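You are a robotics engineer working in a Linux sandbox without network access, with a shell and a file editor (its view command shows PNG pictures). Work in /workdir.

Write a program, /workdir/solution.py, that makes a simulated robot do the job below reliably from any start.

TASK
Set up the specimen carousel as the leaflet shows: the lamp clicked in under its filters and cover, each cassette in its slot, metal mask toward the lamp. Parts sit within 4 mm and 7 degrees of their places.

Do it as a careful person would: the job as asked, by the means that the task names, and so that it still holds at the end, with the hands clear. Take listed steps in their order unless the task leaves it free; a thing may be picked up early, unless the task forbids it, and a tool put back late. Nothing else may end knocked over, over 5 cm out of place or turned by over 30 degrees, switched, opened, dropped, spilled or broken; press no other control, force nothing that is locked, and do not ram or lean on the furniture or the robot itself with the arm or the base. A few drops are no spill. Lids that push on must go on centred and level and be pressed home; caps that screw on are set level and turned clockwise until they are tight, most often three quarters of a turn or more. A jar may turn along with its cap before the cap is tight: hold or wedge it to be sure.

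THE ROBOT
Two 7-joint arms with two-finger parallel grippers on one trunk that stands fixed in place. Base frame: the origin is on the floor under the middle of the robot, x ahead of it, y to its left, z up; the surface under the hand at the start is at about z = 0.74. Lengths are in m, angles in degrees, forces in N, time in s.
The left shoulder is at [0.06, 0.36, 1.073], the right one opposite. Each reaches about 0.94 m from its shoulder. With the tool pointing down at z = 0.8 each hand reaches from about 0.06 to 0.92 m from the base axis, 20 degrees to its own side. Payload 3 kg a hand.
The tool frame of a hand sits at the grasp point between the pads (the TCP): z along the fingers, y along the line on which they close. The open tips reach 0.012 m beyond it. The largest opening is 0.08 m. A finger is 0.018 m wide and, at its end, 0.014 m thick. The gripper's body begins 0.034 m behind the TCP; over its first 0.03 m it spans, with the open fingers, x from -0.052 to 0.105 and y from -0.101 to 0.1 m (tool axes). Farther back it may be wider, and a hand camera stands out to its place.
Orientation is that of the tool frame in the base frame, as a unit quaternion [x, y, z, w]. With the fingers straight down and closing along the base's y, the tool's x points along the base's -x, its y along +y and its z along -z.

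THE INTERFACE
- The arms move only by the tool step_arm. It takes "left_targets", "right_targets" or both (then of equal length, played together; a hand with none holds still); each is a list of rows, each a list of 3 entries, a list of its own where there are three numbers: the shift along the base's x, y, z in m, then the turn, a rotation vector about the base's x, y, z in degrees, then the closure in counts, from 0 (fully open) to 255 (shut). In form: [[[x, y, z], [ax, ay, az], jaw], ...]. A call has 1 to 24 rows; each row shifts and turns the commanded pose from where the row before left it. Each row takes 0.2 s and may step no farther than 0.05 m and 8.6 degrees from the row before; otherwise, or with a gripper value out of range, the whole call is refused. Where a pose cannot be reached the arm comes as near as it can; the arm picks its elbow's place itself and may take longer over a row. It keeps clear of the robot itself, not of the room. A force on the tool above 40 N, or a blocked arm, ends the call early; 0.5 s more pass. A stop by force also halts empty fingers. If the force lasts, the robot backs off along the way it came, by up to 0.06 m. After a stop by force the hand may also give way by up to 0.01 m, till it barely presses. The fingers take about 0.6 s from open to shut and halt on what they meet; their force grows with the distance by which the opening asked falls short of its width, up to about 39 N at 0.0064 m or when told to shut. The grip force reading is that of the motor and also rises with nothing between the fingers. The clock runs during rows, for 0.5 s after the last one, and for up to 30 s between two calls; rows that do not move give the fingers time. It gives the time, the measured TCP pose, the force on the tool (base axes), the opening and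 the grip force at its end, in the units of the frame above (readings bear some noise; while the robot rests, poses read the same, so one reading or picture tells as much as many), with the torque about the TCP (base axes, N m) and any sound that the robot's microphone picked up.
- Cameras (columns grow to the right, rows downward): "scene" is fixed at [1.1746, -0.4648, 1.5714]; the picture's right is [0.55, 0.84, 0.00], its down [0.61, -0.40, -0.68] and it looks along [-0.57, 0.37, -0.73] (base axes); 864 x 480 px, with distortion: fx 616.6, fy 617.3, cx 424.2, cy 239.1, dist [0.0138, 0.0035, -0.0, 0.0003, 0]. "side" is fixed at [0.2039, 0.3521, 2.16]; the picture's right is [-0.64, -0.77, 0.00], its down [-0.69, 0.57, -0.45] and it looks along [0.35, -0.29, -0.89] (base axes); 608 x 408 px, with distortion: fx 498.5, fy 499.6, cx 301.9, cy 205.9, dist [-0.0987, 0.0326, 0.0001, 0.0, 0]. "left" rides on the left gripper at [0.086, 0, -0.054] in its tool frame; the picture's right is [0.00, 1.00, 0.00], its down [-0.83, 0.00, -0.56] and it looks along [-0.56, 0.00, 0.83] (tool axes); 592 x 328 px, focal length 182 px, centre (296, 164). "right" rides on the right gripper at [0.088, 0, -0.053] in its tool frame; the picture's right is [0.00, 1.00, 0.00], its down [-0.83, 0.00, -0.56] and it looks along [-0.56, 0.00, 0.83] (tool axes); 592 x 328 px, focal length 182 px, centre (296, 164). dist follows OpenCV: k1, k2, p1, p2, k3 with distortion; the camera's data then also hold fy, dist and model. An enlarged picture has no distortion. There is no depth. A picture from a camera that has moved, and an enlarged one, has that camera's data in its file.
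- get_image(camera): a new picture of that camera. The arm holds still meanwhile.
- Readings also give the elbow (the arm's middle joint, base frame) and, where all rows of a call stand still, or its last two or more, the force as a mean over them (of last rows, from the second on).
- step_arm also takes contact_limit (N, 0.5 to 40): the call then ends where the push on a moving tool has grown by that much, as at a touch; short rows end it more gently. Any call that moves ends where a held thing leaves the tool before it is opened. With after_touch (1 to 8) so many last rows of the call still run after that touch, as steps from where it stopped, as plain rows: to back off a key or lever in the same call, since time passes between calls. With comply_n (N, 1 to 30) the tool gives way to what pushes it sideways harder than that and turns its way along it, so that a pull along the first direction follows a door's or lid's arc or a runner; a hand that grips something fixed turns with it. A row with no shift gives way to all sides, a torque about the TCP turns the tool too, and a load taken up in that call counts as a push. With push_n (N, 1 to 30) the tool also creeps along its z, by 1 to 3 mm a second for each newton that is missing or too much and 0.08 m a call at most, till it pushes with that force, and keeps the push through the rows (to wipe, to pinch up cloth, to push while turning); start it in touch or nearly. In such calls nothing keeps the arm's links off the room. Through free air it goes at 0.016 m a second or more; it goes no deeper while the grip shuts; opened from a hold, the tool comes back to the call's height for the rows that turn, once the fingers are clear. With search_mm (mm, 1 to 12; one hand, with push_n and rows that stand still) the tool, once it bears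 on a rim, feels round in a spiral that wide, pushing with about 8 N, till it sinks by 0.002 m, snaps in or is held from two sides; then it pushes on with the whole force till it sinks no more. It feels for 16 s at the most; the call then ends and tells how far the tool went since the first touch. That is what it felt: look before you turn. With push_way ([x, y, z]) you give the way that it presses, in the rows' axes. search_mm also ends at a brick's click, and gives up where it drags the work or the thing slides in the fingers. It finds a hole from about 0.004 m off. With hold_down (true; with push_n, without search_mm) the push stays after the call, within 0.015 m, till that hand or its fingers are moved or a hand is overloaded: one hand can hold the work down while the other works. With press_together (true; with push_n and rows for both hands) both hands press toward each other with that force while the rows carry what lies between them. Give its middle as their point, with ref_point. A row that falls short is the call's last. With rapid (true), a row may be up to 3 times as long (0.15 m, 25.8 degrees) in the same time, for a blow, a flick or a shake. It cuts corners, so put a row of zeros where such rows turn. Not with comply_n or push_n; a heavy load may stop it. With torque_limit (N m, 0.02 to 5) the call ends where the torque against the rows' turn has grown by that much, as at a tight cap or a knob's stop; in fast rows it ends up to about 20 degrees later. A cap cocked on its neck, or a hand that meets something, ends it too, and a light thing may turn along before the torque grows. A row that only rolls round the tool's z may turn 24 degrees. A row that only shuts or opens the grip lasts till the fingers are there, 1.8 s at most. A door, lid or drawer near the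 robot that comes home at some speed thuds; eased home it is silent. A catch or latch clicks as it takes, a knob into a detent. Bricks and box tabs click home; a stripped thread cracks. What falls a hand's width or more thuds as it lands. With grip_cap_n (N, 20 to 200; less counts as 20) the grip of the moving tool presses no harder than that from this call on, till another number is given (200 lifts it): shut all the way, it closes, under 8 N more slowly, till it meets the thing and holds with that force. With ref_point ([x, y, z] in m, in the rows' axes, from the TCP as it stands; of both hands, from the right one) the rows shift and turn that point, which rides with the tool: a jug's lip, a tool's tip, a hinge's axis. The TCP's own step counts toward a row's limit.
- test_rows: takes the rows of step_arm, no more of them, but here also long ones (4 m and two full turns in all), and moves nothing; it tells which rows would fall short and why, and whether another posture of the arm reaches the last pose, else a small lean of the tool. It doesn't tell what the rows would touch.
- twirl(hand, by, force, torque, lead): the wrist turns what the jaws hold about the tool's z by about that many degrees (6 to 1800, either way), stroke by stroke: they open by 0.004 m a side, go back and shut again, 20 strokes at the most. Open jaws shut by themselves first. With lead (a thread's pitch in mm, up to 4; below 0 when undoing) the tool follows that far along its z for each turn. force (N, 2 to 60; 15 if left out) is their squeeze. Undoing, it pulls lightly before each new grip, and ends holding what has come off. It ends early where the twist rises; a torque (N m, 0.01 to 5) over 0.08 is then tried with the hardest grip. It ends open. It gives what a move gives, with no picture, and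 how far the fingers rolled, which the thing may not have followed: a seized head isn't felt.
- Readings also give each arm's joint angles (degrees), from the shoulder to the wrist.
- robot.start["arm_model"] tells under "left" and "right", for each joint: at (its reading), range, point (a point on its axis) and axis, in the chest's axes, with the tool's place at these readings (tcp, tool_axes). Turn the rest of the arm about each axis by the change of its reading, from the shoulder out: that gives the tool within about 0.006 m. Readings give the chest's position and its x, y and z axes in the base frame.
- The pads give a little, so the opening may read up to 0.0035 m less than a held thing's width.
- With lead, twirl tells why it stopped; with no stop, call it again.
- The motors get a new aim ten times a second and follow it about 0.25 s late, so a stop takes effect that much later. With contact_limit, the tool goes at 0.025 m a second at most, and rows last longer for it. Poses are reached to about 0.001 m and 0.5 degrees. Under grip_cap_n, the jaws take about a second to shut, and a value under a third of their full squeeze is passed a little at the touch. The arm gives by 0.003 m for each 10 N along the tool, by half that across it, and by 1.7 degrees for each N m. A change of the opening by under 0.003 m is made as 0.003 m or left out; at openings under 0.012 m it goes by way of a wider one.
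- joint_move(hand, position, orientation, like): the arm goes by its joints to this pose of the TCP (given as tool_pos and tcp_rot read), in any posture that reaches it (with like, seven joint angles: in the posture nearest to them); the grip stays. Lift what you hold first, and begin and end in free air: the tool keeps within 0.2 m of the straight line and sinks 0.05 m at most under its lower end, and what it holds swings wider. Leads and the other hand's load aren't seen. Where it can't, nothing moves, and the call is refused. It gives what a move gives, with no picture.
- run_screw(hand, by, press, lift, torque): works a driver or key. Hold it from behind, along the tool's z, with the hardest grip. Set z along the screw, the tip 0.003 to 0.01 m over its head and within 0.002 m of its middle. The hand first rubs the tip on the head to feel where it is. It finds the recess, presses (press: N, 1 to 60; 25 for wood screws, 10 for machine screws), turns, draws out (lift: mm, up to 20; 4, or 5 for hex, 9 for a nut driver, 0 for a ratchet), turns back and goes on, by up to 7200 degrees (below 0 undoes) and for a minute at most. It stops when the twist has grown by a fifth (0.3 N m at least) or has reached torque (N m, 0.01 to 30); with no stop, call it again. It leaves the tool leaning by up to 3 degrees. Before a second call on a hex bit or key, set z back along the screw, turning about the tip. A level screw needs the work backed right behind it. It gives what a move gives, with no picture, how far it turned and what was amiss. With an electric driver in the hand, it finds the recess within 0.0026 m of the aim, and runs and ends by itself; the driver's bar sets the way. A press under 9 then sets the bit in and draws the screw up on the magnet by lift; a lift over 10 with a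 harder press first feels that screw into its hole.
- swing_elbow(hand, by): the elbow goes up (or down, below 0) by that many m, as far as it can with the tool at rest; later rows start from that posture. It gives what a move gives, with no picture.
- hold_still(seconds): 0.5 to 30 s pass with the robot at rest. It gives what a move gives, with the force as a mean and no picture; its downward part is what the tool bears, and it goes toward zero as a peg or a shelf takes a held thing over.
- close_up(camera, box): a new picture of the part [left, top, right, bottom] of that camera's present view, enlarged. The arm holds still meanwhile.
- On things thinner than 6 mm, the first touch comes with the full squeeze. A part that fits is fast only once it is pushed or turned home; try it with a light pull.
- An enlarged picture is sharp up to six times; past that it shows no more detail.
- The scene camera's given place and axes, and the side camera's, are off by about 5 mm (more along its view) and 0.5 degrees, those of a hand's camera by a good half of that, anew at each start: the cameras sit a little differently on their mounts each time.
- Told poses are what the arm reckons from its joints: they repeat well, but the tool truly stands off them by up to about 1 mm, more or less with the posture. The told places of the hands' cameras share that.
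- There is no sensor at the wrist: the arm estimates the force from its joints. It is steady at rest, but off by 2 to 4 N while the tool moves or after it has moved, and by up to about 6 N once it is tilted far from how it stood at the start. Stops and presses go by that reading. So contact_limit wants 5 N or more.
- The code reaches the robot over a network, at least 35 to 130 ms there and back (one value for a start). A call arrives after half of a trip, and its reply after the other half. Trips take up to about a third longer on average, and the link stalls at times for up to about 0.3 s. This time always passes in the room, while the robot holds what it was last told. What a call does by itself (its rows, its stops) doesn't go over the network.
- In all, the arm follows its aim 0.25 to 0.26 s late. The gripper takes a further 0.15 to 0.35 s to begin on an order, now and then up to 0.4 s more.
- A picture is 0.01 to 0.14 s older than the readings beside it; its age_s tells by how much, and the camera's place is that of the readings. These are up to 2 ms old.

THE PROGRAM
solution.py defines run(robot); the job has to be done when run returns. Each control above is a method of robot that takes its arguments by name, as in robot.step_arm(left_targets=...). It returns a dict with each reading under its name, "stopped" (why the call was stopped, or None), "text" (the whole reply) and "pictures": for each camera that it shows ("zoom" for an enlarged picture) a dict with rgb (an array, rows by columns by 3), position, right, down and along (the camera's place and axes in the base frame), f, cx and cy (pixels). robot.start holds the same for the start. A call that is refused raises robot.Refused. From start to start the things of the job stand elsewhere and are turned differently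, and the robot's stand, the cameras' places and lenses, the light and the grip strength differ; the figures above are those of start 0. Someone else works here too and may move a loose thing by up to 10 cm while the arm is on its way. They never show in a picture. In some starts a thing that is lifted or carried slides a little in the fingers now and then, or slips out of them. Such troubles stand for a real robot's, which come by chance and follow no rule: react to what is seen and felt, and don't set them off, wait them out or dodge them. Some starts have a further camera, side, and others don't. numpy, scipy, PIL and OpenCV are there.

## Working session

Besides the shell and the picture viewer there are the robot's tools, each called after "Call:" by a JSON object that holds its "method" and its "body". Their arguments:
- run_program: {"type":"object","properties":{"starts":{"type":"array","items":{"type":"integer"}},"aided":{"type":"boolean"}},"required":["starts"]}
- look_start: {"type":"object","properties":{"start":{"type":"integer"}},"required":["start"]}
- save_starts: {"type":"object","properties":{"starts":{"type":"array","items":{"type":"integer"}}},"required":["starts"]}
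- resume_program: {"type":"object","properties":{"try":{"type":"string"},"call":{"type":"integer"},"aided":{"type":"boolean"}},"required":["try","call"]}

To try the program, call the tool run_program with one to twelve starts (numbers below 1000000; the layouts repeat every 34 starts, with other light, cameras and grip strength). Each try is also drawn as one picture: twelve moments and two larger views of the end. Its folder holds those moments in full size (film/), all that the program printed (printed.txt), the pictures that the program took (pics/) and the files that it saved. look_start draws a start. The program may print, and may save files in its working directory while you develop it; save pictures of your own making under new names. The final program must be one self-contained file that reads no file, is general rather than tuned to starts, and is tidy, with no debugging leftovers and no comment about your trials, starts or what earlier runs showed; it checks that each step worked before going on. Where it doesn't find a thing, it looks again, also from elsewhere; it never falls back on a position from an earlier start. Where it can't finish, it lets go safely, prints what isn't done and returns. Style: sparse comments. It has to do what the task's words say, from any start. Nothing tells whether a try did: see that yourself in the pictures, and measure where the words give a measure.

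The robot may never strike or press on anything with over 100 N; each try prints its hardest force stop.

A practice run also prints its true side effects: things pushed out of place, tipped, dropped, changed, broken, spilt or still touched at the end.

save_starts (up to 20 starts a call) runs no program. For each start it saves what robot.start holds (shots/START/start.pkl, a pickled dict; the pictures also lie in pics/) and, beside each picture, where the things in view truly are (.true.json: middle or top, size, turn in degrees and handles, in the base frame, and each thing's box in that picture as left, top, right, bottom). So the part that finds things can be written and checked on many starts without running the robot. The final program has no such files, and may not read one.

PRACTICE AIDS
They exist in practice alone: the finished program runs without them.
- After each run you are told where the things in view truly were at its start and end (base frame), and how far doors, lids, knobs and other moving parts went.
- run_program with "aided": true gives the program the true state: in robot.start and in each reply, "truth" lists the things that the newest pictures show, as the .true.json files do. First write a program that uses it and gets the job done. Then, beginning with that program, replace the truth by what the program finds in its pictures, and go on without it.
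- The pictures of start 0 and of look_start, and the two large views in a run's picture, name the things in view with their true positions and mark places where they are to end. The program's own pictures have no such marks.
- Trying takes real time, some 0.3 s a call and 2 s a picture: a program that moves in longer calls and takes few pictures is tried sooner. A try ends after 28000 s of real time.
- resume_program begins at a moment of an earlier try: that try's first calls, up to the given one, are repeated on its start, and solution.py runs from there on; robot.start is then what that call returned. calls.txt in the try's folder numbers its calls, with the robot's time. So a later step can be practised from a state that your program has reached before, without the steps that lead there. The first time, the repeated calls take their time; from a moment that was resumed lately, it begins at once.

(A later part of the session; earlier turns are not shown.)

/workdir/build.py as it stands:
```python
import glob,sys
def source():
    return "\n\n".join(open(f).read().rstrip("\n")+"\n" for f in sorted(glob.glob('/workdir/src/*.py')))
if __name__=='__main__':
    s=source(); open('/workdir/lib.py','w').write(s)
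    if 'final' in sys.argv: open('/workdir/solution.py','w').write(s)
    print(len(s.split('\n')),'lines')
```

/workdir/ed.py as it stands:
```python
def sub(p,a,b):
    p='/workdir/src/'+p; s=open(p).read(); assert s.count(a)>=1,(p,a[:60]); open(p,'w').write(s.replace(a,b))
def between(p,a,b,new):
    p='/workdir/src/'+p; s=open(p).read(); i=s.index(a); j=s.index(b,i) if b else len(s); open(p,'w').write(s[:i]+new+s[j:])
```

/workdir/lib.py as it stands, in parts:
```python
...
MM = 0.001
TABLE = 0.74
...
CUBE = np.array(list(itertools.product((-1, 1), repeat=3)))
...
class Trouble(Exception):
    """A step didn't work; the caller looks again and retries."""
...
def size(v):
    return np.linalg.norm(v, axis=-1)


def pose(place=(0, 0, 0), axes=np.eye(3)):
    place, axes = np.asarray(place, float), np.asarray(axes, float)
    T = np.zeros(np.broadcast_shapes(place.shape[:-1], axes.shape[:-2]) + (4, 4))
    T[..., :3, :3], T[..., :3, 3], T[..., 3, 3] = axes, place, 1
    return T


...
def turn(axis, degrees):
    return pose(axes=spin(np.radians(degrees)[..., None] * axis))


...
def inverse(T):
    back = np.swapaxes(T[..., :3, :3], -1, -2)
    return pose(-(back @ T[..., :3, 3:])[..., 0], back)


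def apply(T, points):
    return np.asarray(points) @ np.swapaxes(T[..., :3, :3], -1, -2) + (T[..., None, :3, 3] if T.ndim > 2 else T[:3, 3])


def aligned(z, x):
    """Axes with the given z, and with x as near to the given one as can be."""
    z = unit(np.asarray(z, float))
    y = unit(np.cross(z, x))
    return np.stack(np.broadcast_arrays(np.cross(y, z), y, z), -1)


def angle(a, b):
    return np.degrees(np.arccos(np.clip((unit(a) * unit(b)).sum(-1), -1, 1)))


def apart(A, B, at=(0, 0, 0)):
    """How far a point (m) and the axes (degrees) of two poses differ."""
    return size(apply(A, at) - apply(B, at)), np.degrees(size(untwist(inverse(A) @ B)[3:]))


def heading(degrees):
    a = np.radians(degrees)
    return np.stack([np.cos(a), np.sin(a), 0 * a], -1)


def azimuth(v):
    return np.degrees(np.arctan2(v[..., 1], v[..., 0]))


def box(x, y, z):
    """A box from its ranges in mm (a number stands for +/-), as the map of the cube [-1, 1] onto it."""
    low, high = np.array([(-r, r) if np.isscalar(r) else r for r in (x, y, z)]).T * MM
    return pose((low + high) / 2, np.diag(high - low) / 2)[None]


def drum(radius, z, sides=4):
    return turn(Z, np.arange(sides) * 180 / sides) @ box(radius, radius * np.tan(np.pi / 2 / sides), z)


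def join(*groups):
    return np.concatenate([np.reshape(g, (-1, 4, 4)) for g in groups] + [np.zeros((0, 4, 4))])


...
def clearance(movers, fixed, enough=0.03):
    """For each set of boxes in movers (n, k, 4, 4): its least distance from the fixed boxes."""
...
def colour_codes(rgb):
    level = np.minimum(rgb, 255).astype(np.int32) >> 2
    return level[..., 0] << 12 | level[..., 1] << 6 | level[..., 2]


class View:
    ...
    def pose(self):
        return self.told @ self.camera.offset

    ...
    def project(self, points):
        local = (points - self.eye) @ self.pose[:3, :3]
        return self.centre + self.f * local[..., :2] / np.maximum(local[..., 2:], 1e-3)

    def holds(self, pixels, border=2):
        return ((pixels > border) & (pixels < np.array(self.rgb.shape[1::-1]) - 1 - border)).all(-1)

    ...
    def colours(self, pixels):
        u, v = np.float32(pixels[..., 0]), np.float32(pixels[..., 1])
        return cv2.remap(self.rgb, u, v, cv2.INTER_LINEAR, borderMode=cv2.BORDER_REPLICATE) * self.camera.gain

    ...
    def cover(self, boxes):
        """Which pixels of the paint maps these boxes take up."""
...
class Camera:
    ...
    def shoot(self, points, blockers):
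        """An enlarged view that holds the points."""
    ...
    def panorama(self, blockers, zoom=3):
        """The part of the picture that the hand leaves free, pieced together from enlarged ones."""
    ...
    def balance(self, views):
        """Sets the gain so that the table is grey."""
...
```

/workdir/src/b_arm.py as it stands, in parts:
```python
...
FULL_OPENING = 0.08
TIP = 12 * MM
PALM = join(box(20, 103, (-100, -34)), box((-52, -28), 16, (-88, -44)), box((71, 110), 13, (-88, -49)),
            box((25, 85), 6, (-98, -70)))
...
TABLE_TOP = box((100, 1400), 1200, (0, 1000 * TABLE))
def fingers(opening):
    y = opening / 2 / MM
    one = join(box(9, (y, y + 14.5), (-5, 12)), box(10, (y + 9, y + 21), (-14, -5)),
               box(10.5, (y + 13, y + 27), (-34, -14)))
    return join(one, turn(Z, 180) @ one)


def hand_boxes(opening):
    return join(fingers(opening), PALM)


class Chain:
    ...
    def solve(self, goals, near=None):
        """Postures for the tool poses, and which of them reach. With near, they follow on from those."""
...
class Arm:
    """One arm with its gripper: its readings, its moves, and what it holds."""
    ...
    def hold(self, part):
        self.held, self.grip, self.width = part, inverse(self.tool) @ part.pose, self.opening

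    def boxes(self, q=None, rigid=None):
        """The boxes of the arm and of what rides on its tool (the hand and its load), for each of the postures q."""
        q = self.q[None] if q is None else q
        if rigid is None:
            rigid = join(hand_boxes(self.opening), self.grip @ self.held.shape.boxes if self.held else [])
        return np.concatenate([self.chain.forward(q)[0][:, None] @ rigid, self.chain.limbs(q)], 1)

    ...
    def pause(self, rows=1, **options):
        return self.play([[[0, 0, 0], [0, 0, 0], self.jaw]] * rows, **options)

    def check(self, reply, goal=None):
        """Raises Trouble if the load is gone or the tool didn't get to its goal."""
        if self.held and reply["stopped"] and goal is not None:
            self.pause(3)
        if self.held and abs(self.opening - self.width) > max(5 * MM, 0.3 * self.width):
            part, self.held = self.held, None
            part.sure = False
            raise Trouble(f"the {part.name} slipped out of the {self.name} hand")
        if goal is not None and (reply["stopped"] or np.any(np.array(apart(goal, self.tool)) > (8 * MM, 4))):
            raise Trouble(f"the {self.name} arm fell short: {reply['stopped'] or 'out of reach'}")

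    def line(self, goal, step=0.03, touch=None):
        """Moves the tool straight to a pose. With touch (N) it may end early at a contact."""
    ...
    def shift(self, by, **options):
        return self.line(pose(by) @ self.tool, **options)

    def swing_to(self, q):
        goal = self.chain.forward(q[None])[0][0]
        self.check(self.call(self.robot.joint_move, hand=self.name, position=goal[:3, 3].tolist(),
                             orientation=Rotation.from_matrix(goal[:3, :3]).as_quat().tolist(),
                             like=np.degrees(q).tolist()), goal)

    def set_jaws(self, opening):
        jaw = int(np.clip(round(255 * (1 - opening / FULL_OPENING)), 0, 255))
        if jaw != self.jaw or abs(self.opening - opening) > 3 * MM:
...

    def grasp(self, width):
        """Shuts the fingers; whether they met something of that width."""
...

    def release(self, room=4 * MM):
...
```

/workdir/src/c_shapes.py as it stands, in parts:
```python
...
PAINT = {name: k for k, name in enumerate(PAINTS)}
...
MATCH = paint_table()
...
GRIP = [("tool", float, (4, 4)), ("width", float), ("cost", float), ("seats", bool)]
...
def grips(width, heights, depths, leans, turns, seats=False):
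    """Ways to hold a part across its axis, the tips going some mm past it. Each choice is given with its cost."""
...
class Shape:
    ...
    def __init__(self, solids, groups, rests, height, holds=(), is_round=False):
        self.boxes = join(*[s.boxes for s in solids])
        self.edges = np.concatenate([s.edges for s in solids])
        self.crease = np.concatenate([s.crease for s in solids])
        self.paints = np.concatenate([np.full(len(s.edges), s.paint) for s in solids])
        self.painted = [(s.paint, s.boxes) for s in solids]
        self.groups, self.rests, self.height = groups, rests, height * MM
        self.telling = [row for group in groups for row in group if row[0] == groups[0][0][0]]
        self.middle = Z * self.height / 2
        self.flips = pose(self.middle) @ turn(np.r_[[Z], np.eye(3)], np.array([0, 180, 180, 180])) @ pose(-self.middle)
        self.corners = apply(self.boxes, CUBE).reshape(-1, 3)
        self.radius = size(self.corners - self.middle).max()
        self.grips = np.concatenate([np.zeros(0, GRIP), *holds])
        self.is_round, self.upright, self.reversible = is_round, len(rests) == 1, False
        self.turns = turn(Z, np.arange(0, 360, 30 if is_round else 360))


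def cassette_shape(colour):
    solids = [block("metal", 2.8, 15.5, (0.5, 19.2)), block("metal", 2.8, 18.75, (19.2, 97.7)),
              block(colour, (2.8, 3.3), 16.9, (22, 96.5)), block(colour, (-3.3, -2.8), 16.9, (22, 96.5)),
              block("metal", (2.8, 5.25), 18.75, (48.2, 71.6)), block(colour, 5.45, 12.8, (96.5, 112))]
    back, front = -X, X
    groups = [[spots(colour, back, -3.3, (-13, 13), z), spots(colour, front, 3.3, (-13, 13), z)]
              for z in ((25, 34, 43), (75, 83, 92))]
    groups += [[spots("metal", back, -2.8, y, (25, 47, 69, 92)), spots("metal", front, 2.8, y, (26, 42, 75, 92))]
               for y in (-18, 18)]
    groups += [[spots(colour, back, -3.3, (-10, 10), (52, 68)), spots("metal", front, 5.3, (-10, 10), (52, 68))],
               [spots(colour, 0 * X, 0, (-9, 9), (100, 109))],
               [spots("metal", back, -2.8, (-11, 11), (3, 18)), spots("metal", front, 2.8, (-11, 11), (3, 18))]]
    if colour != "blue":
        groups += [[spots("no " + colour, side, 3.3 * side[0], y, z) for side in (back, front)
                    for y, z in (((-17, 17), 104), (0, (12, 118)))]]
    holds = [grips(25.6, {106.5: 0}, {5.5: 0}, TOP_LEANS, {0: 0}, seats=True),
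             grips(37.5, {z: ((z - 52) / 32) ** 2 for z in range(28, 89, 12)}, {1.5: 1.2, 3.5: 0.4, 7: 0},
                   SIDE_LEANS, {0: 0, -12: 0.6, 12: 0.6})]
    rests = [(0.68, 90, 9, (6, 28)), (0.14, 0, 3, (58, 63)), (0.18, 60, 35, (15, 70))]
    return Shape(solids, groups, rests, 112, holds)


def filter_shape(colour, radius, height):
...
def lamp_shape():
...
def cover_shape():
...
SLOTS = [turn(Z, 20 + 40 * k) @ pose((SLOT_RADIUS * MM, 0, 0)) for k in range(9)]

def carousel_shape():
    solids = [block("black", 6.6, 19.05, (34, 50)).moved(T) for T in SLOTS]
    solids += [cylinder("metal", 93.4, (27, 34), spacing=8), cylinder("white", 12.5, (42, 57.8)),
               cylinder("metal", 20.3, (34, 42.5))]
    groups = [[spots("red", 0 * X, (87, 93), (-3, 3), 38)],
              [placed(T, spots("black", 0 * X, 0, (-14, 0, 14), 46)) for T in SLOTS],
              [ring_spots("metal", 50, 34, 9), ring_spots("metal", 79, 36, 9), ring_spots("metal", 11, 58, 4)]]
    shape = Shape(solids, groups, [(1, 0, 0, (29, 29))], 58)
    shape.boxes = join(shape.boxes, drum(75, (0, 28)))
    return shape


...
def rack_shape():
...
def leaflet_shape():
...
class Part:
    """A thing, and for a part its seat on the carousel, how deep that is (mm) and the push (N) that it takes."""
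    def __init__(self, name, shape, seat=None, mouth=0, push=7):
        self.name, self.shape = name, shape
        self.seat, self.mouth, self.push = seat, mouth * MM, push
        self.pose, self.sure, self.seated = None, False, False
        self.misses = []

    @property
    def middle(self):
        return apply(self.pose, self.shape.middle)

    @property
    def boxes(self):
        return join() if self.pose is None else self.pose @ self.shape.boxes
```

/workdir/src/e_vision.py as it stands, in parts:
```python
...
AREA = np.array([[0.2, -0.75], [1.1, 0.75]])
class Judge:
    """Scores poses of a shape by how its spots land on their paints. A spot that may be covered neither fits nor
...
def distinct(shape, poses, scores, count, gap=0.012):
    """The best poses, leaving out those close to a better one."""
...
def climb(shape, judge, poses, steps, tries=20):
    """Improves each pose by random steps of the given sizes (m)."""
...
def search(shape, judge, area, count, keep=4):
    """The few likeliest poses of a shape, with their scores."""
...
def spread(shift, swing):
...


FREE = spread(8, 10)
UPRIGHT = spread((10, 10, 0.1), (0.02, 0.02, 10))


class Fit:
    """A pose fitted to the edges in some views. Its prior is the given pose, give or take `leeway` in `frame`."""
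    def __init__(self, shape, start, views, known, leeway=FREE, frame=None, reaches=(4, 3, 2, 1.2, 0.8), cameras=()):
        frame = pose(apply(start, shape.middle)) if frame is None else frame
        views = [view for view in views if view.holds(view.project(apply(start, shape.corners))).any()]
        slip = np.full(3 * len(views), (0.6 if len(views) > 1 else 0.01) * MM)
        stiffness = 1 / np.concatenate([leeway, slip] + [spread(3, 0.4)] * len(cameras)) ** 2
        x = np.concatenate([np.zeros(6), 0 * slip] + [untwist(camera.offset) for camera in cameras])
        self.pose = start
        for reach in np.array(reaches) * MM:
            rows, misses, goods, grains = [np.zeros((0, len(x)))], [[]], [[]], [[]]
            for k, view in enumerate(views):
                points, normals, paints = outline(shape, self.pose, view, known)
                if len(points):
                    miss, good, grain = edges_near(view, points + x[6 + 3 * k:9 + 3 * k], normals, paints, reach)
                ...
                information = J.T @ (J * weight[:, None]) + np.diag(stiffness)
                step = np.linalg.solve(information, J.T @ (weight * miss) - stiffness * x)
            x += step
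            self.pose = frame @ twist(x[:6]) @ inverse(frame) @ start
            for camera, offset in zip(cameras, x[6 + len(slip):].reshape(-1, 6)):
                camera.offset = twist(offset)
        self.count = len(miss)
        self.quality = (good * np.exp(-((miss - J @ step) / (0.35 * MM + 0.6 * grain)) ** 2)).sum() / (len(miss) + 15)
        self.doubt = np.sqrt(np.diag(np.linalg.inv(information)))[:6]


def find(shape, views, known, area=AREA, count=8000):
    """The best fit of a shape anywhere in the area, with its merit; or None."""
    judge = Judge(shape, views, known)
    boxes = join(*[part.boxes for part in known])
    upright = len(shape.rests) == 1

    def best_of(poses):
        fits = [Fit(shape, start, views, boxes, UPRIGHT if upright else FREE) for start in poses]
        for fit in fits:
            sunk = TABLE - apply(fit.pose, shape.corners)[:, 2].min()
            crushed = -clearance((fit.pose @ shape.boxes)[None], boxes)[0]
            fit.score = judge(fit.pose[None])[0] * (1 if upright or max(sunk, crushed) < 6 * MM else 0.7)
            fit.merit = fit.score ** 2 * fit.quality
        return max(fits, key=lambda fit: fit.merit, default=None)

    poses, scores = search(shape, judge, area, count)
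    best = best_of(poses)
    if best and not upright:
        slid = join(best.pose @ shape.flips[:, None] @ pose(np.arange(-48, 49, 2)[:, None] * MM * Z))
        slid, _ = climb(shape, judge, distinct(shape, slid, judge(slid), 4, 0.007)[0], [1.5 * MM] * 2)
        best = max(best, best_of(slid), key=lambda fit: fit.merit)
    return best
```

```bash
cd /workdir && python3 - <<'E'
from ed import *
sub('c_shapes.py','''        self.grips = np.concatenate([np.zeros(0, GRIP), *holds])
''','''        self.grips = np.concatenate([np.zeros(0, GRIP), *holds])
        self.grips = self.grips[clearance(self.grips["tool"][:, None] @ PALM, self.boxes) > 5 * MM]
''')
sub('c_shapes.py','''        self.turns = turn(Z, np.arange(0, 360, 30 if is_round else 360))
''','''        self.turns = turn(Z, np.arange(0, 360, 30 if is_round else 360))
        self.laid = pose()[None] if is_round else pose(4.5 * MM * Z) @ turn(Y, np.array([-90, 90])) @ pose(-self.middle)
''')
sub('c_shapes.py','''        self.pose, self.sure, self.seated = None, False, False
        self.misses = []
''','''        self.pose, self.sure, self.seated = None, False, False
        self.last_seen, self.misses = None, []

    def place(self, at):
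        if self.shape.reversible and at[2, 2] < -0.1:
            at = at @ self.shape.flips[1]
        self.pose, self.sure = at, True
        self.last_seen = self.middle

    def lose(self):
        self.last_seen, self.pose, self.sure = self.middle, None, False
''')
sub('b_arm.py','''            part.sure = False
            raise Trouble(f"the {part.name} slipped''','''            part.lose()
            raise Trouble(f"the {part.name} slipped''')
sub('e_vision.py','[spread(3, 0.4)] * len(cameras)','[spread((3, 3, 6), 0.4)] * len(cameras)')
sub('e_vision.py','''        self.doubt = np.sqrt(np.diag(np.linalg.inv(information)))[:6]
''','''        self.slips = dict(zip(views, x[6:6 + len(slip)].reshape(-1, 3)))
''')
sub('e_vision.py','''UPRIGHT = spread((10, 10, 0.1), (0.02, 0.02, 10))
''','''NEARBY = spread(1.5, 3)
UPRIGHT = spread((10, 10, 0.1), (0.02, 0.02, 10))
LEVEL = spread((10, 10, 0.8), (0.2, 0.2, 10))
HELD = spread((2, 0.5, 2), (5, 4, 3))
SLIDES = join([pose((x * MM, 0, z * MM)) @ turn(Y, pitch) for x in range(-15, 16, 3) for z in range(-9, 16, 3)
               for pitch in range(-39, 40, 3)])
''')
between('e_vision.py','def find(shape',None,'''class Finder:
    """Looks for a shape in some views, among known things. Each way gives the fit of most merit, or None."""

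    def __init__(self, shape, views, known):
        self.shape, self.views = shape, views
        self.judge = Judge(shape, views, known)
        self.boxes = join(*[part.boxes for part in known])

    def best(self, poses, leeway, frame=None, rival=None):
        fits = [Fit(self.shape, start, self.views, self.boxes, leeway, frame) for start in poses]
        for fit in fits:
            sunk = TABLE - apply(fit.pose, self.shape.corners)[:, 2].min()
            crushed = -clearance((fit.pose @ self.shape.boxes)[None], self.boxes)[0]
            possible = self.shape.upright or max(sunk, crushed) < 6 * MM
            fit.score = self.judge(fit.pose[None])[0] * (1 if possible else 0.7)
            fit.merit = fit.score ** 2 * fit.quality
        return max(fits + [rival] * bool(rival), key=lambda fit: fit.merit * (1 + 0.1 * (fit is rival)), default=None)

    def along(self, fit, leeway):
        """Tries the shape slid along its axis and turned over, which long edges alone don't tell apart."""
        if not fit or self.shape.upright:
            return fit
        slid = join(fit.pose @ self.shape.flips[:, None] @ pose(np.arange(-48, 49, 2)[:, None] * MM * Z))
        slid, _ = distinct(self.shape, slid, self.judge(slid), 4, 0.007)
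        return self.best(climb(self.shape, self.judge, slid, [1.5 * MM] * 2)[0], leeway, rival=fit)

    def near(self, at):
        return self.best([at], UPRIGHT if self.shape.upright else NEARBY)

    def anywhere(self, area=AREA, count=8000):
        leeway = UPRIGHT if self.shape.upright else FREE
        return self.along(self.best(search(self.shape, self.judge, area, count)[0], leeway), leeway)

    def in_hand(self, at, tool):
        pads = tool @ pose(5 * MM * Z)
        slid = pads @ SLIDES @ inverse(pads) @ at
        slid, _ = distinct(self.shape, slid, self.judge(slid), 3, 0.005)
        return self.best(slid, HELD, pads, rival=self.best([at], HELD, pads))


def likely(fit):
    return bool(fit) and fit.score > 0.55 and fit.quality > 0.27


def certain(fit):
    return likely(fit) and fit.merit > 0.17


def around(point, reach):
    return point[:2] + [[-reach], [reach]]
''')
E
cat > src/f_plan.py <<'E'
# ---------------------------------------------------------------- planning

BACK = 0.08
ROOMS = {6 * MM: 0, 3 * MM: 0.7}
HANDOVER, DETOUR = 1.5, 7
GRID = np.stack(np.meshgrid(np.arange(0.25, 1, 0.01), np.arange(-0.65, 0.655, 0.01), TABLE, indexing="ij"), -1)[:, :, 0]


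def backed(tools, distance=BACK):
    return tools @ pose(-distance * Z)


def raised(poses, height):
    return pose(height * Z) @ poses


def follow(arm, stages, rigid, fixed, needed):
    """The postures through stages of tool poses, and each track's cost: infinite if out of reach or blocked."""
    postures, cost = [None], np.zeros(len(stages[0]))
    for tools in stages:
        q, reached = arm.chain.solve(tools, postures[-1])
        free = clearance(arm.boxes(q, rigid), fixed) > needed
        cost = np.maximum(cost, np.where(reached & free, arm.chain.strain(q), np.inf))
        postures.append(q)
    return np.stack(postures[1:], 1), cost


def travel(arm, q):
    return 0.25 * np.abs(q - arm.q).max(-1)


def crowding(tools, others, width):
    """The cost of two hands on one part, for each pair of a tool pose and one of the others."""
    hand = hand_boxes(width + 12 * MM)
    room = np.array([np.minimum(clearance(tools[:, None] @ hand, other @ PALM),
                                3 * clearance(tools[:, None] @ hand, other @ fingers(width)))
                     for other in others]).reshape(len(others), len(tools)).T
    return np.where(room > 12 * MM, 2 * (1 - room / 0.03), np.inf)


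def approachable(part, fixed, cloth):
    """The grips by which a hand gets at a part where it lies, with their costs and the room beside each finger."""
    found = part.shape.grips
    tilt = angle((part.pose @ found["tool"])[:, :3, 2], -Z)
    found, tilt = found[tilt < 48], tilt[tilt < 48]
    tools = part.pose @ found["tool"]
    costs = np.empty((len(ROOMS), len(found)))
    for width, (k, (room, cost)) in itertools.product(np.unique(found["width"]), enumerate(ROOMS.items())):
        some = found["width"] == width
        hand = join(fingers(width), hand_boxes(width + 2 * room))
        at = tools[some]
        tight, *loose = [clearance(T[:, None] @ hand, fixed, 5 * MM) / MM for T in (
            at, backed(at, 3 * MM), backed(at, 0.025), backed(at), raised(at, 0.02), raised(at, 0.06))]
        loose = np.min(loose, 0)
        costs[k, some] = np.where((tight > -2) & (loose > 0),
                                  cost + np.maximum(0, 0.5 - tight) + 3 * (1 - loose / 5) ** 2, np.inf)
    found["cost"] += costs.min(0) + (tilt / 40) ** 2
    for missed in part.misses:
        found["cost"] += 3 * np.exp(-size((tools - missed)[:, :3, 3] / 0.012) ** 2)
    if len(cloth):
        for side in (-1, 1):
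            tips = tools[:, :3, 3] + side * tools[:, :3, 1] * (found["width"][:, None] / 2 + 0.01)
            found["cost"] += 0.2 * (size(tips[:, None, :2] - cloth[:, :2]) < 0.018).sum(1) * (tips[:, 2] < TABLE + 0.06)
    free = np.isfinite(found["cost"])
    return found[free], np.array(list(ROOMS))[costs.argmin(0)][free]


def covers(other, part):
    """Whether the other thing would be lifted along with the part."""
    lifted = raised(part.pose, np.array([[4], [8], [14], [22], [35], [50]]) * MM)[:, None] @ part.shape.boxes
    return clearance(lifted, other.boxes).min() < -2.5 * MM and other.middle[2] > part.middle[2] - 8 * MM


def seat_tracks(arm, part, holds, place, fixed):
    """For each way to hold a part: how it is best turned at its place, the postures from there up, and the cost."""
    turns = part.shape.turns
    tools = join(place @ turns @ holds[:, None])
    heights = np.arange(0.045, 0.2, 0.005)
    clear = clearance(raised(place, heights[:, None])[:, None] @ part.shape.boxes, fixed) > 0.022
    width = part.shape.grips["width"][0]
    postures, cost = follow(arm, [tools, raised(tools, heights[clear.argmax()])], hand_boxes(width + 9 * MM), fixed, MM)
    if not part.shape.is_round:
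        cost += 3 * (tools[:, :3, 0] @ place[:3, 0] > 0)
    cost = (cost + 0.3 * travel(arm, postures[:, -1])).reshape(len(holds), len(turns))
    best = cost.argmin(1)
    return turns[best], postures[np.arange(len(holds)) * len(turns) + best], cost.min(1)


def meeting(giver, takes, fixed):
    """Where the other hand can take a held part by one of these grips: the grip and both arms' postures; or None."""
    taker, held = giver.other, inverse(giver.grip)
    costs = takes["cost"] + crowding(held[None], takes["tool"], giver.width)[0]
    x, y, z, swing, tilt = np.array(list(itertools.product(
        (0.36, 0.42, 0.48), (-0.12, 0, 0.12), (0.88, 0.93, 1, 1.07), range(-60, 61, 30), (-25, 0, 25)))).T
    odd = (np.abs(x - 0.42) + np.abs(y)) * 4 + (z - 0.88) * 8 + (swing / 60) ** 2 + (tilt / 35) ** 2
    spots = pose(np.c_[x, y, z]) @ turn(Z, swing - 90 * giver.side) @ turn(Y, tilt)
    load = join(hand_boxes(giver.width), giver.grip @ giver.held.shape.boxes)
    for k in [k for k in np.argsort(costs)[:6] if np.isfinite(costs[k])]:
        take = takes["tool"][k]
        up = 0.01 * held[:3, 0] - held[:3, 2] - take[:3, 2]
        between = pose((held + take)[:3, 3] / 2, aligned(up, held[:3, 2] - take[:3, 2]))
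        for some in np.split(np.argsort(odd), [100]):
            at = spots[some] @ inverse(between)
            gives, cost = follow(giver, [at @ held, backed(at @ held)], load, fixed, 0.02)
            gets, more = follow(taker, [at @ take, backed(at @ take)], hand_boxes(FULL_OPENING), fixed, 0.02)
            cost += more + odd[some] + travel(giver, gives[:, 0]) + travel(taker, gets[:, 1])
            for n in np.argsort(cost)[:8]:
                limbs = [arm.chain.limbs(q[n, :1]) for arm, q in ((giver, gives), (taker, gets))]
                if np.isfinite(cost[n]) and clearance(limbs[0], limbs[1][0])[0] > 0.01:
                    return takes[k], gives[n], gets[n]
    return None


def resting_track(arm, spots, fixed):
    """Where a held part can be put down: the tool's pose there and the postures from there up; or None."""
    shape = arm.held.shape
    tools = join(turn(Z, np.arange(0, 360, 30))[:, None] @ shape.laid @ inverse(arm.grip))
    tools = tools[angle(tools[:, :3, 2], -Z) < 50]
    hand = hand_boxes(arm.width + 9 * MM)
    for some in np.array_split(spots, len(spots) // 6 + 1):
        at = join(pose(some)[:, None] @ tools)
        if not len(at):
            break
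        at = raised(at, np.maximum(0, TABLE - apply(at, apply(hand[:6], CUBE).reshape(-1, 3))[..., 2].min(1))[:, None])
        postures, cost = follow(arm, [raised(at, 4 * MM), raised(at, BACK)], hand, fixed, 3 * MM)
        cost += travel(arm, postures[:, -1])
        if np.isfinite(cost.min()):
            return at[cost.argmin()], postures[cost.argmin()]
    return None


def table_map(views):
    """The points of the grid that lie under the cloth, and those where the table isn't bare."""
    points = GRID.reshape(-1, 3)
    teal, grey, seen = np.zeros((3, len(points)))
    for view in views:
        pixels = view.project(points)
        shown = view.holds(pixels)
        u, v = np.int32(pixels[shown] * view.shrink).T
        shown[shown] = ~view.cover(view.blockers)[v, u]
        codes = colour_codes(view.colours(pixels[None])[0])
        teal += MATCH[PAINT["teal"], codes] * shown
        grey += MATCH[PAINT["metal"], codes] * shown
        seen += shown
    cloth = cv2.morphologyEx(np.uint8(teal > 0.4 * seen).reshape(GRID.shape[:2]), cv2.MORPH_OPEN, np.ones((5, 5)))
    return GRID[cloth > 0], points[grey <= 0.5 * seen]
E
cat > src/g_job.py <<'E'
# ---------------------------------------------------------------- the job

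# the leaflet: the cassettes counterclockwise from the red pointer, and the order in which they go in
RING = ("black", "red", "green", "yellow", "purple", "orange", "blue", "pink", "teal")
ORDER = ("green", "red", "black", "orange", "purple", "yellow", "teal", "pink", "blue")
TRIES = 12


def blanket(height):
    return box((100, 1400), 1200, (0, height / MM))


class Job:
    def __init__(self, robot):
        self.arms = left, right = [Arm(robot, name) for name in ("left", "right")]
        left.other, right.other = right, left
        self.carousel = Part("carousel", carousel_shape())
        self.leaflet = Part("leaflet", leaflet_shape())
        self.rack = Part("rack", rack_shape())
        self.tower = [Part("lamp", lamp_shape(), pose(44 * MM * Z), 14, push=20),
                      Part("narrow filter", filter_shape("amber", 16.4, 95), pose(42 * MM * Z), 16),
                      Part("wide filter", filter_shape("sky", 25.5, 113), pose(34 * MM * Z), 9),
                      Part("cover", cover_shape(), pose(139 * MM * Z), 8)]
        self.cassettes = [Part(colour + " cassette", cassette_shape(colour),
                               SLOTS[RING.index(colour)] @ pose(34 * MM * Z) @ turn(Z, 180), 16) for colour in ORDER]
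        self.parts = self.tower + self.cassettes
        self.cloth = self.clutter = np.zeros((0, 3))
        self.surveys = 0

    # ------------------------------------------------------------ getting about

    def loose(self, *but):
        held = [arm.held for arm in self.arms]
        return [part for part in self.parts if part.pose is not None and not part.seated and part not in [*held, *but]]

    def known(self, *but):
        return [thing for thing in [self.carousel, self.leaflet] + self.parts if thing.sure and thing not in but]

    def obstacles(self, *but):
        but = [arm.held for arm in self.arms] + list(but)
        things = [self.carousel, self.leaflet, self.rack] + self.parts
        return join(TABLE_TOP, *[thing.boxes for thing in things if thing not in but])

    def airspace(self):
        """What a hand keeps clear of on its way; it stays high until the tall things are found."""
        tall = self.carousel.sure and self.leaflet.pose is not None
        return join(self.obstacles(), blanket(TABLE + (0.04 if self.surveys and tall else 0.14 if tall else 0.28)))

    def go(self, arm, *postures, room=0.06):
        """Brings the arm to the last of the postures, with the other arm out of the way of them all."""
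        if not arm.other.held and clearance(arm.boxes(np.array(postures)), arm.other.boxes()[0], 1).min() < room:
            self.park(arm.other)
        for remedy in (lambda: arm.other.held or self.park(arm.other), lambda: arm.shift(0.05 * Z), lambda: None):
            if self.travel(arm, postures[-1]):
                return
            remedy()
        raise Trouble(f"no clear way for the {arm.name} arm")

    def travel(self, arm, q):
        if np.abs(q - arm.q).max() < 0.01:
            return True
        route = arm.route(q, join(self.airspace(), arm.other.boxes()))
        for posture in () if route is None else route:
            arm.swing_to(posture)
        return route is not None

    def park(self, arm):
        rest = np.r_[arm.rest[:6], np.clip(arm.q[6], -1.2, 1.2)]
        if not self.travel(arm, rest):
            arm.shift(0.05 * Z)
            self.travel(arm, rest)

    def withdraw(self):
        """After a mishap: opens the empty hands and draws them back from whatever they are near."""
        for arm in self.arms:
            try:
                if not arm.held and arm.jaw == 255:
                    arm.release()
                if clearance(arm.boxes(), join(self.airspace(), arm.other.boxes()))[0] < 0.015:
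                    arm.line(raised(arm.tool, 0.05) if arm.held else backed(arm.tool, 0.05), touch=15)
            except Trouble as trouble:
                print(trouble)

    # ------------------------------------------------------------ looking

    def in_the_way(self, arm):
        return join(arm.tool @ hand_boxes(arm.opening), arm.other.boxes(rigid=hand_boxes(arm.other.opening)))

    def look(self, arm, *points):
        return arm.camera.shoot(np.vstack(points), self.in_the_way(arm))

    def face(self, arm, point, towards, tilt, distance, lift=20):
        """Brings the camera to look at a point from above; whether that could be done."""
        along = heading(towards) * np.sin(np.radians(tilt)) - Z * np.cos(np.radians(tilt))
        axes = aligned(along, -heading(towards)) @ turn(Y, lift)[:3, :3]
        tool = pose(point - distance * along - axes @ arm.camera.mount[:3, 3], axes)
        postures, cost = follow(arm, [tool[None]], hand_boxes(arm.opening), self.airspace(), 0.015)
        try:
            if np.isfinite(cost[0]):
                self.go(arm, postures[0, 0])
        except Trouble as trouble:
            print(trouble)
            return False
        return np.isfinite(cost[0])

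    def ring(self, arm, centre, distance=0.46):
        """Pictures of the table from four sides; from other sides each time."""
        if not arm.other.held:
            self.park(arm.other)
        turned = 37 * self.surveys % 90 - 45 * bool(self.surveys)
        return [arm.camera.panorama(self.in_the_way(arm)) for towards in (80, 0, -90, -180)
                if self.face(arm, np.r_[centre[:2], TABLE + 0.01], (towards + turned) * arm.side, 24, distance)]

    def rings(self):
        return [view for arm in self.arms if not arm.held for view in self.ring(arm, (0.63, 0.23 * arm.side))]

    def set_carousel(self, at):
        self.carousel.place(pose(np.r_[at[:2, 3], TABLE]) @ turn(Z, azimuth(at[:3, 0])))
        for part in self.parts:
            if part.seated:
                part.place(self.carousel.pose @ part.seat)

    def calibrate(self, views):
        """Finds how the cameras truly sit on the hands, from near views of the carousel."""
        views = list(views)
        for arm in self.arms[::-1]:
            for towards, tilt in ((-150, 30), (-45, 40), (60, 30)):
                if self.face(arm, self.carousel.middle, towards * arm.side, tilt, 0.25):
                    views.append(self.look(arm, self.carousel.middle + CUBE * (0.08, 0.08, 0.01)))
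        self.set_carousel(Fit(self.carousel.shape, self.carousel.pose, views, join(), UPRIGHT,
                              reaches=(7, 5, 4, 3, 2, 1.2, 0.8), cameras=[arm.camera for arm in self.arms]).pose)

    def begin(self):
        for arm in self.arms:
            arm.shift(Z * max(0, TABLE + 0.34 - arm.tool[2, 3]))
        views = []
        for self.surveys in range(3):
            views += self.rings()
            for arm in self.arms:
                arm.camera.balance([view for view in views if view.camera is arm.camera])
            self.seek([self.carousel, self.leaflet], views)
            if self.carousel.sure and self.leaflet.sure:
                break
        self.surveys = 0
        if self.carousel.sure:
            self.calibrate(views)
            self.cloth, self.clutter = table_map(views)
            self.take_stock(views)

    def seek(self, things, views):
        """Searches the views for those of the things whose place isn't known; the clearest are settled first."""
        for count, good in ((8000, certain), (30000, certain), (30000, likely)):
            for thing in things:
                if not thing.sure:
                    area = AREA
                    if thing is self.rack:
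                        area = around(np.median([part.middle for part in self.cassettes if part.sure], 0), 0.2)
                    fit = Finder(thing.shape, views, self.known()).anywhere(area, count)
                    if good(fit) or thing is self.rack and fit and fit.quality > 0.25:
                        (self.set_carousel if thing is self.carousel else thing.place)(fit.pose)

    def recheck(self, part, views):
        """Follows a part that may have shifted, if the views show it."""
        finder = Finder(part.shape, views, self.known(part))
        fit = finder.near(part.pose)
        if fit.count > 80 * len(views) ** 0.5 and not certain(fit):
            fit = max(fit, finder.anywhere(around(part.middle, 0.08)) or fit, key=lambda fit: fit.merit)
            part.sure = False
        if likely(fit):
            part.place(fit.pose)

    def take_stock(self, views):
        for part in self.loose():
            self.recheck(part, views)
        held = [arm.held for arm in self.arms]
        self.seek([self.carousel] + [part for part in self.cassettes[:-1] + self.tower + self.cassettes[-1:]
                                     if part not in held], views)
        if any(part.sure for part in self.cassettes) and not self.surveys:
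            self.seek([self.rack], views)
        self.surveys += 1

    def look_for(self, thing):
        """Looks round where a thing was last, then over the whole table."""
        free = [arm for arm in self.arms if not arm.held]
        if thing.last_seen is not None:
            arm = max(free, key=lambda arm: arm.side * thing.last_seen[1])
            self.take_stock(self.ring(arm, thing.last_seen, 0.38))
        if not thing.sure:
            self.take_stock(self.rings())
        if not thing.sure:
            raise Trouble(f"the {thing.name} wasn't found")

    def sight(self, part, views):
        """Measures a part where it lies."""
        finder = Finder(part.shape, views, self.known(part))
        fit = finder.along(finder.near(part.pose), NEARBY)
        if not certain(fit):
            fit = max(fit, finder.anywhere(around(part.middle, 0.13)) or fit, key=lambda fit: fit.merit)
        if not likely(fit):
            part.sure = False
            raise Trouble(f"the {part.name} isn't where it was")
        part.place(fit.pose)

    def sight_load(self, arm, *views):
        """Measures how the hand holds its part, from its own view or the given ones."""
        part = arm.held
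        views = views or [self.look(arm, apply(part.pose, part.shape.corners))]
        fit = Finder(part.shape, views, self.known(part)).in_hand(part.pose, arm.tool)
        if fit.quality > 0.2:
            part.pose = pose(fit.slips.get(views[0], 0 * Z)) @ fit.pose
            arm.hold(part)
        return fit

    def sight_carousel(self, arm, view):
        """The carousel's pose as this view has it."""
        known = self.known(self.carousel, *[part for part in self.parts if part.seated])
        finder = Finder(self.carousel.shape, [view], self.known(self.carousel))
        fit = finder.best([self.carousel.pose], LEVEL)
        if fit.quality < 0.3:
            wide = arm.camera.panorama(self.in_the_way(arm))
            fit = Finder(self.carousel.shape, [wide], known).anywhere(around(self.carousel.middle, 0.22))
            self.carousel.sure = False
            if likely(fit):
                self.set_carousel(fit.pose)
            raise Trouble("the carousel isn't where it was")
        self.set_carousel(fit.pose)
        return fit.pose

    # ------------------------------------------------------------ picking up

    def seating_grips(self, arm, part):
        found = part.shape.grips[part.shape.grips["seats"]]
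        found["cost"] += seat_tracks(arm, part, found["tool"], self.carousel.pose @ part.seat, self.obstacles(part))[2]
        return found

    def laying_grips(self, part):
        found = part.shape.grips
        found = found[angle((part.shape.laid[:, None] @ found["tool"])[..., :3, 2], -Z).min(0) < 35]
        return found[found["cost"] < found["cost"].min() + 1.2]

    def plan_pick(self, part, ends, fixed):
        """The best way to pick a part up, so that it gets into one of the arms' end grips:
        the cost, the arm, the grip, the room beside each finger and the postures; or None."""
        found, rooms = approachable(part, fixed, self.cloth)
        best = np.argsort(found["cost"] - 10 * found["seats"])[:250]
        found, rooms = found[best], rooms[best]
        plans = []
        for arm in self.arms if len(found) else ():
            own, others = ends[arm], ends[arm.other]
            others = others[np.argsort(others["cost"])[:12]]
            same = np.abs(found["tool"][:, None] - own["tool"]).max((2, 3)) < 1e-6
            direct = np.where(same, own["cost"], np.inf).min(1)
            passed = HANDOVER + (crowding(found["tool"], others["tool"], found["width"].max()) + others["cost"]).min(1)
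            cost = found["cost"] + np.minimum(DETOUR, np.minimum(direct, passed))
            tools = part.pose @ found["tool"]
            far = size(tools[:, :3, 3] - 0.207 * tools[:, :3, 2] - arm.chain.points[1]) > 0.85
            some = np.argsort(cost + 100 * far)[:80]
            postures, strain = follow(arm, [tools[some], backed(tools[some])], join(), fixed, 5 * MM)
            cost = cost[some] + strain + travel(arm, postures[:, -1])
            k = cost.argmin()
            plans.append((cost[k], arm, found[some[k]], rooms[some[k]], postures[k]))
        return min((plan for plan in plans if np.isfinite(plan[0])), key=lambda plan: plan[0], default=None)

    def blocker(self, part, ends, waiting):
        """A loose part that lies on this one or keeps the hands from it; or None."""
        others = self.loose(part, *waiting)
        on_top = [other for other in others if covers(other, part)]
        if on_top:
            return max(on_top, key=lambda other: other.middle[2])
        plan = self.plan_pick(part, ends, self.obstacles(part))
        if plan and plan[0] < 7:
            return None
        free = self.plan_pick(part, ends, self.obstacles(part, *others))
        if not free or plan and plan[0] < free[0] + 4:
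            return None
        tool = part.pose @ free[2]["tool"]
        hand = join(tool, backed(tool, 0.03), backed(tool))[:, None] @ hand_boxes(free[2]["width"] + 2 * free[3])
        return min(others, key=lambda other: clearance(hand, other.boxes).min())

    def pick(self, part, ends, waiting):
        """Picks a part up, having put aside what is in the way; gives the arm that holds it."""
        views = []
        for _ in range(20):
            blocker = self.blocker(part, ends, waiting)
            if blocker:
                self.move(blocker, waiting + [part])
                views = []
                continue
            plan = self.plan_pick(part, ends, self.obstacles(part))
            if not plan:
                part.sure = False
                raise Trouble(f"no hand gets at the {part.name}")
            _, arm, grip, room, postures = plan
            gap, tilt = apart(backed(part.pose @ grip["tool"]), arm.tool)
            arm.set_jaws(grip["width"] + 2 * room)
            if views and views[-1].camera is arm.camera and gap < 0.03 and tilt < 20:
                break
            self.go(arm, *postures)
            wide = self.look(arm, part.middle + CUBE * (0.1, 0.1, 0.01))
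            before = part.middle
            views = views[-1:] + [self.look(arm, apply(part.pose, part.shape.corners), before + CUBE * 0.03)]
            try:
                self.sight(part, views[-1:])
            except Trouble:
                views = [arm.camera.panorama(self.in_the_way(arm))]
                self.sight(part, views)
            if size(part.middle - before) > 0.02:
                views = []
            for other in self.loose(part):
                if size(other.middle - part.middle) < 0.13:
                    self.recheck(other, [wide])
        else:
            raise Trouble(f"the {part.name} doesn't come free")
        self.close_on(arm, part, grip, views)
        return arm

    def close_on(self, arm, part, grip, views):
        if np.any(np.array(apart(backed(part.pose @ grip["tool"]), arm.tool)) > (4 * MM, 3)):
            arm.line(backed(part.pose @ grip["tool"]))
        arm.line(backed(part.pose @ grip["tool"], 0.03))
        before = part.pose
        self.sight(part, views[-1:] + [self.look(arm, apply(part.pose, part.shape.corners))])
        if np.any(np.array(apart(before, part.pose, part.shape.middle)) > (6 * MM, 8)):
            raise Trouble(f"the {part.name} has shifted")
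        part.pose = self.unturned(part, before)
        tool = part.pose @ grip["tool"]
        arm.line(backed(tool, 0.02))
        arm.line(tool, step=0.004, touch=7)
        short = (tool - arm.tool)[:3, 3] @ tool[:3, 2]
        reach = apply(inverse(arm.tool) @ part.pose, part.shape.corners)[:, 2]
        if short > 6 * MM or reach.min() > TIP - 2 * MM or not arm.grasp(grip["width"]):
            part.misses.append(tool)
            raise Trouble(f"the fingers missed the {part.name}")
        arm.hold(part)
        arm.shift(0.025 * Z, step=0.006)
        arm.shift(0.045 * Z, step=0.015)
        self.sight_load(arm)

    @staticmethod
    def unturned(part, before):
        """A round part's pose with its turn about its own axis kept as it was."""
        if not part.shape.is_round:
            return part.pose
        return pose(part.pose[:3, 3], aligned(part.pose[:3, 2], before[:3, 0]))

    # ------------------------------------------------------------ passing on and putting down

    def hand_over(self, giver, takes):
        """Passes the held part to the other hand; whether there was a way."""
        plan = meeting(giver, takes, self.airspace())
        if not plan:
            return False
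        (grip, gives, gets), part, taker = plan, giver.held, giver.other
        self.go(giver, *gives[::-1], room=0.03)
        taker.set_jaws(grip["width"] + 16 * MM)
        self.go(taker, *gets)
        planned = part.pose
        for distance in (BACK, 0.03):
            tool = part.pose @ grip["tool"]
            if distance < BACK:
                taker.line(backed(tool, distance))
            corners = apply(part.pose, part.shape.corners)
            fit = self.sight_load(giver, self.look(taker, corners), self.look(giver, corners))
            part.pose = self.unturned(part, planned)
            giver.check(giver.pause())
            if fit.quality <= 0.2 or np.any(np.array(apart(tool, part.pose @ grip["tool"])) > (0.012, 12)):
                raise Trouble(f"the {part.name} isn't where the {taker.name} hand expects it")
        tool = part.pose @ grip["tool"]
        taker.line(backed(tool, 0.016))
        taker.line(tool, step=0.004, touch=7)
        if apart(tool, taker.tool)[0] > 3 * MM or not taker.grasp(grip["width"]):
            taker.release(8 * MM)
            taker.line(backed(taker.tool))
            raise Trouble(f"the {taker.name} hand missed the {part.name}")
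        giver.release(6 * MM)
        part.pose = taker.tool @ inverse(grip["tool"])
        taker.hold(part)
        giver.line(backed(giver.tool), step=0.02)
        corners = apply(part.pose, part.shape.corners)
        self.sight_load(taker, self.look(taker, corners), self.look(giver, corners))
        return True

    def free_spots(self):
        """Bare places on the table, those in both arms' reach first."""
        spots = GRID[11:56:3, 20:-20:3].reshape(-1, 3)
        taken = np.vstack([self.clutter] + [part.middle for part in self.loose()])
        spots = spots[size(spots[:, None, :2] - taken[:, :2]).min(1) > 0.075]
        room = clearance(pose(spots)[:, None] @ drum(75, (2, 150)), self.obstacles()[1:], 0.05)
        order = np.argsort(size((spots - (0.42, 0, TABLE)) * (1.3, 1, 0)) - 2 * room)
        return spots[order][room[order] > 0][:60]

    def put_down(self, arm):
        """Puts the held part on a free place; whether there was one."""
        plan = resting_track(arm, self.free_spots(), self.obstacles())
        if not plan:
            return False
        (tool, postures), part = plan, arm.held
        self.go(arm, *postures)
        arm.line(raised(tool, 0.02))
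        arm.line(raised(tool, -0.008), step=0.004, touch=6)
        arm.release()
        part.place(part.pose)
        arm.line(backed(arm.tool, 0.02), step=0.01)
        arm.shift(0.06 * Z)
        self.sight(part, [self.look(arm, apply(part.pose, part.shape.corners))])
        return True

    # ------------------------------------------------------------ seating

    def line_up(self, arm, turned):
        """The tool's pose that puts the held part on its seat, from one picture of both."""
        part = arm.held
        place = self.carousel.pose @ part.seat
        view = self.look(arm, apply(part.pose, part.shape.corners), apply(place, CUBE * (0.03, 0.03, 0)),
                         self.carousel.middle + CUBE * (0.04, 0.04, 0))
        before = part.pose
        if self.sight_load(arm, view).quality <= 0.2:
            raise Trouble(f"the {part.name} can't be made out in the hand")
        part.pose = self.unturned(part, before)
        arm.hold(part)
        goal = self.sight_carousel(arm, view) @ part.seat @ turned @ inverse(arm.grip)
        if size((goal - arm.tool)[:2, 3]) > 0.02 or apart(goal, arm.tool)[1] > 8:
            raise Trouble(f"the {part.name} has shifted in the hand")
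        return goal

    def seat(self, arm):
        """Sets the held part in its place; whether the arm reaches it with this grip."""
        part = arm.held
        (turned,), (postures,), (cost,) = seat_tracks(arm, part, inverse(arm.grip)[None],
                                                      self.carousel.pose @ part.seat, self.obstacles())
        if not np.isfinite(cost):
            return False
        self.go(arm, *postures)
        goal = self.line_up(arm, turned)
        hover = (arm.tool - goal)[2, 3]
        arm.line(raised(goal, hover))
        try:
            arm.line(raised(goal, part.mouth + 7 * MM), step=0.005, touch=9)
            for height in (5, 4):
                goal = self.line_up(arm, turned)
                arm.line(raised(goal, part.mouth + height * MM), touch=9)
            self.press_home(arm, goal)
        except Trouble:
            if arm.held:
                arm.shift(Z * (hover - (arm.tool - goal)[2, 3]), step=0.01)
            raise
        arm.release()
        arm.line(backed(arm.tool, 0.02), step=0.007)
        arm.shift(0.04 * Z)
        self.inspect(arm, part)
        return True

    def press_home(self, arm, goal):
        part = arm.held

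        def to_go():
            return (arm.tool - goal)[2, 3]

        reply = arm.line(raised(goal, -(3 + 0.3 * part.push) * MM), step=0.003, touch=part.push)
        if to_go() > 0.4 * part.mouth:
            part.misses.append(goal)
            if len(part.misses) % 2:
                raise Trouble(f"the {part.name} didn't go in")
            reply = arm.pause(4, push_n=part.push + 3, search_mm=4, push_way=[0, 0, -1])
            arm.check(reply)
        latches = part is self.tower[0]
        if to_go() > (1.5 * MM if latches and "heard" not in reply["text"] else 0.4 * part.mouth):
            raise Trouble(f"the {part.name} didn't go home")

    def inspect(self, arm, part):
        """Checks that a part stands in its place."""
        place = self.carousel.pose @ part.seat
        view = self.look(arm, apply(place, part.shape.corners), self.carousel.middle + CUBE * (0.05, 0.05, 0))
        part.place(place)
        place = self.sight_carousel(arm, view) @ part.seat
        fit = Finder(part.shape, [view], self.known(part)).near(place)
        part.place(fit.pose)
        gap, tilt = apart(place, self.unturned(part, place), part.shape.middle)
        part.seated = fit.quality > 0.2 and gap < 3.5 * MM and tilt < 6
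        if not part.seated:
            part.sure = False
            raise Trouble(f"the {part.name} doesn't sit right")
        part.place(place)

    # ------------------------------------------------------------ the whole

    def move(self, part, waiting=()):
        """Brings a part to its seat, or aside if other parts are waiting for it to be out of their way."""
        if not self.carousel.sure:
            self.look_for(self.carousel)
        if not part.sure:
            self.look_for(part)
        laying = self.laying_grips(part)
        ends = {arm: laying if waiting else self.seating_grips(arm, part) for arm in self.arms}
        if not any(arm.held is part for arm in self.arms):
            self.pick(part, ends, list(waiting))
        for _ in range(4):
            arm, = [arm for arm in self.arms if arm.held is part]
            if not waiting and self.seat(arm):
                return
            if not waiting and self.hand_over(arm, ends[arm.other]):
                continue
            if self.put_down(arm):
                return
            if not self.hand_over(arm, laying):
                break
        raise Trouble(f"no way on with the {part.name}")

    def let_go(self, keep=None):
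        """Puts down what the hands hold."""
        for arm in self.arms:
            if arm.held not in (None, keep):
                self.move(arm.held, [self.carousel])

    def install(self, part):
        for _ in range(TRIES):
            if part.seated:
                return
            try:
                self.let_go(keep=part)
                self.move(part)
            except Trouble as trouble:
                print(trouble)
                self.withdraw()

    def work(self):
        self.begin()
        for _ in range(2):
            for part in self.parts:
                below = self.tower[:self.tower.index(part)] if part in self.tower else []
                if self.carousel.pose is not None and all(other.seated for other in below):
                    self.install(part)

    def finish(self):
        for step in (self.let_go, self.let_go, *[lambda arm=arm: self.park(arm) for arm in self.arms]):
            try:
                step()
            except Trouble as trouble:
                print(trouble)
                self.withdraw()
        missing = [part.name for part in self.parts if not part.seated]
        print("Not done: " + ", ".join(missing) if missing else "The carousel is set up.")


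def run(robot):
    job = Job(robot)
    try:
        job.work()
    except Trouble as trouble:
        print(trouble)
    job.finish()
E
python3 build.py && python3 -c "import lib"
```

```text
1760 lines
```

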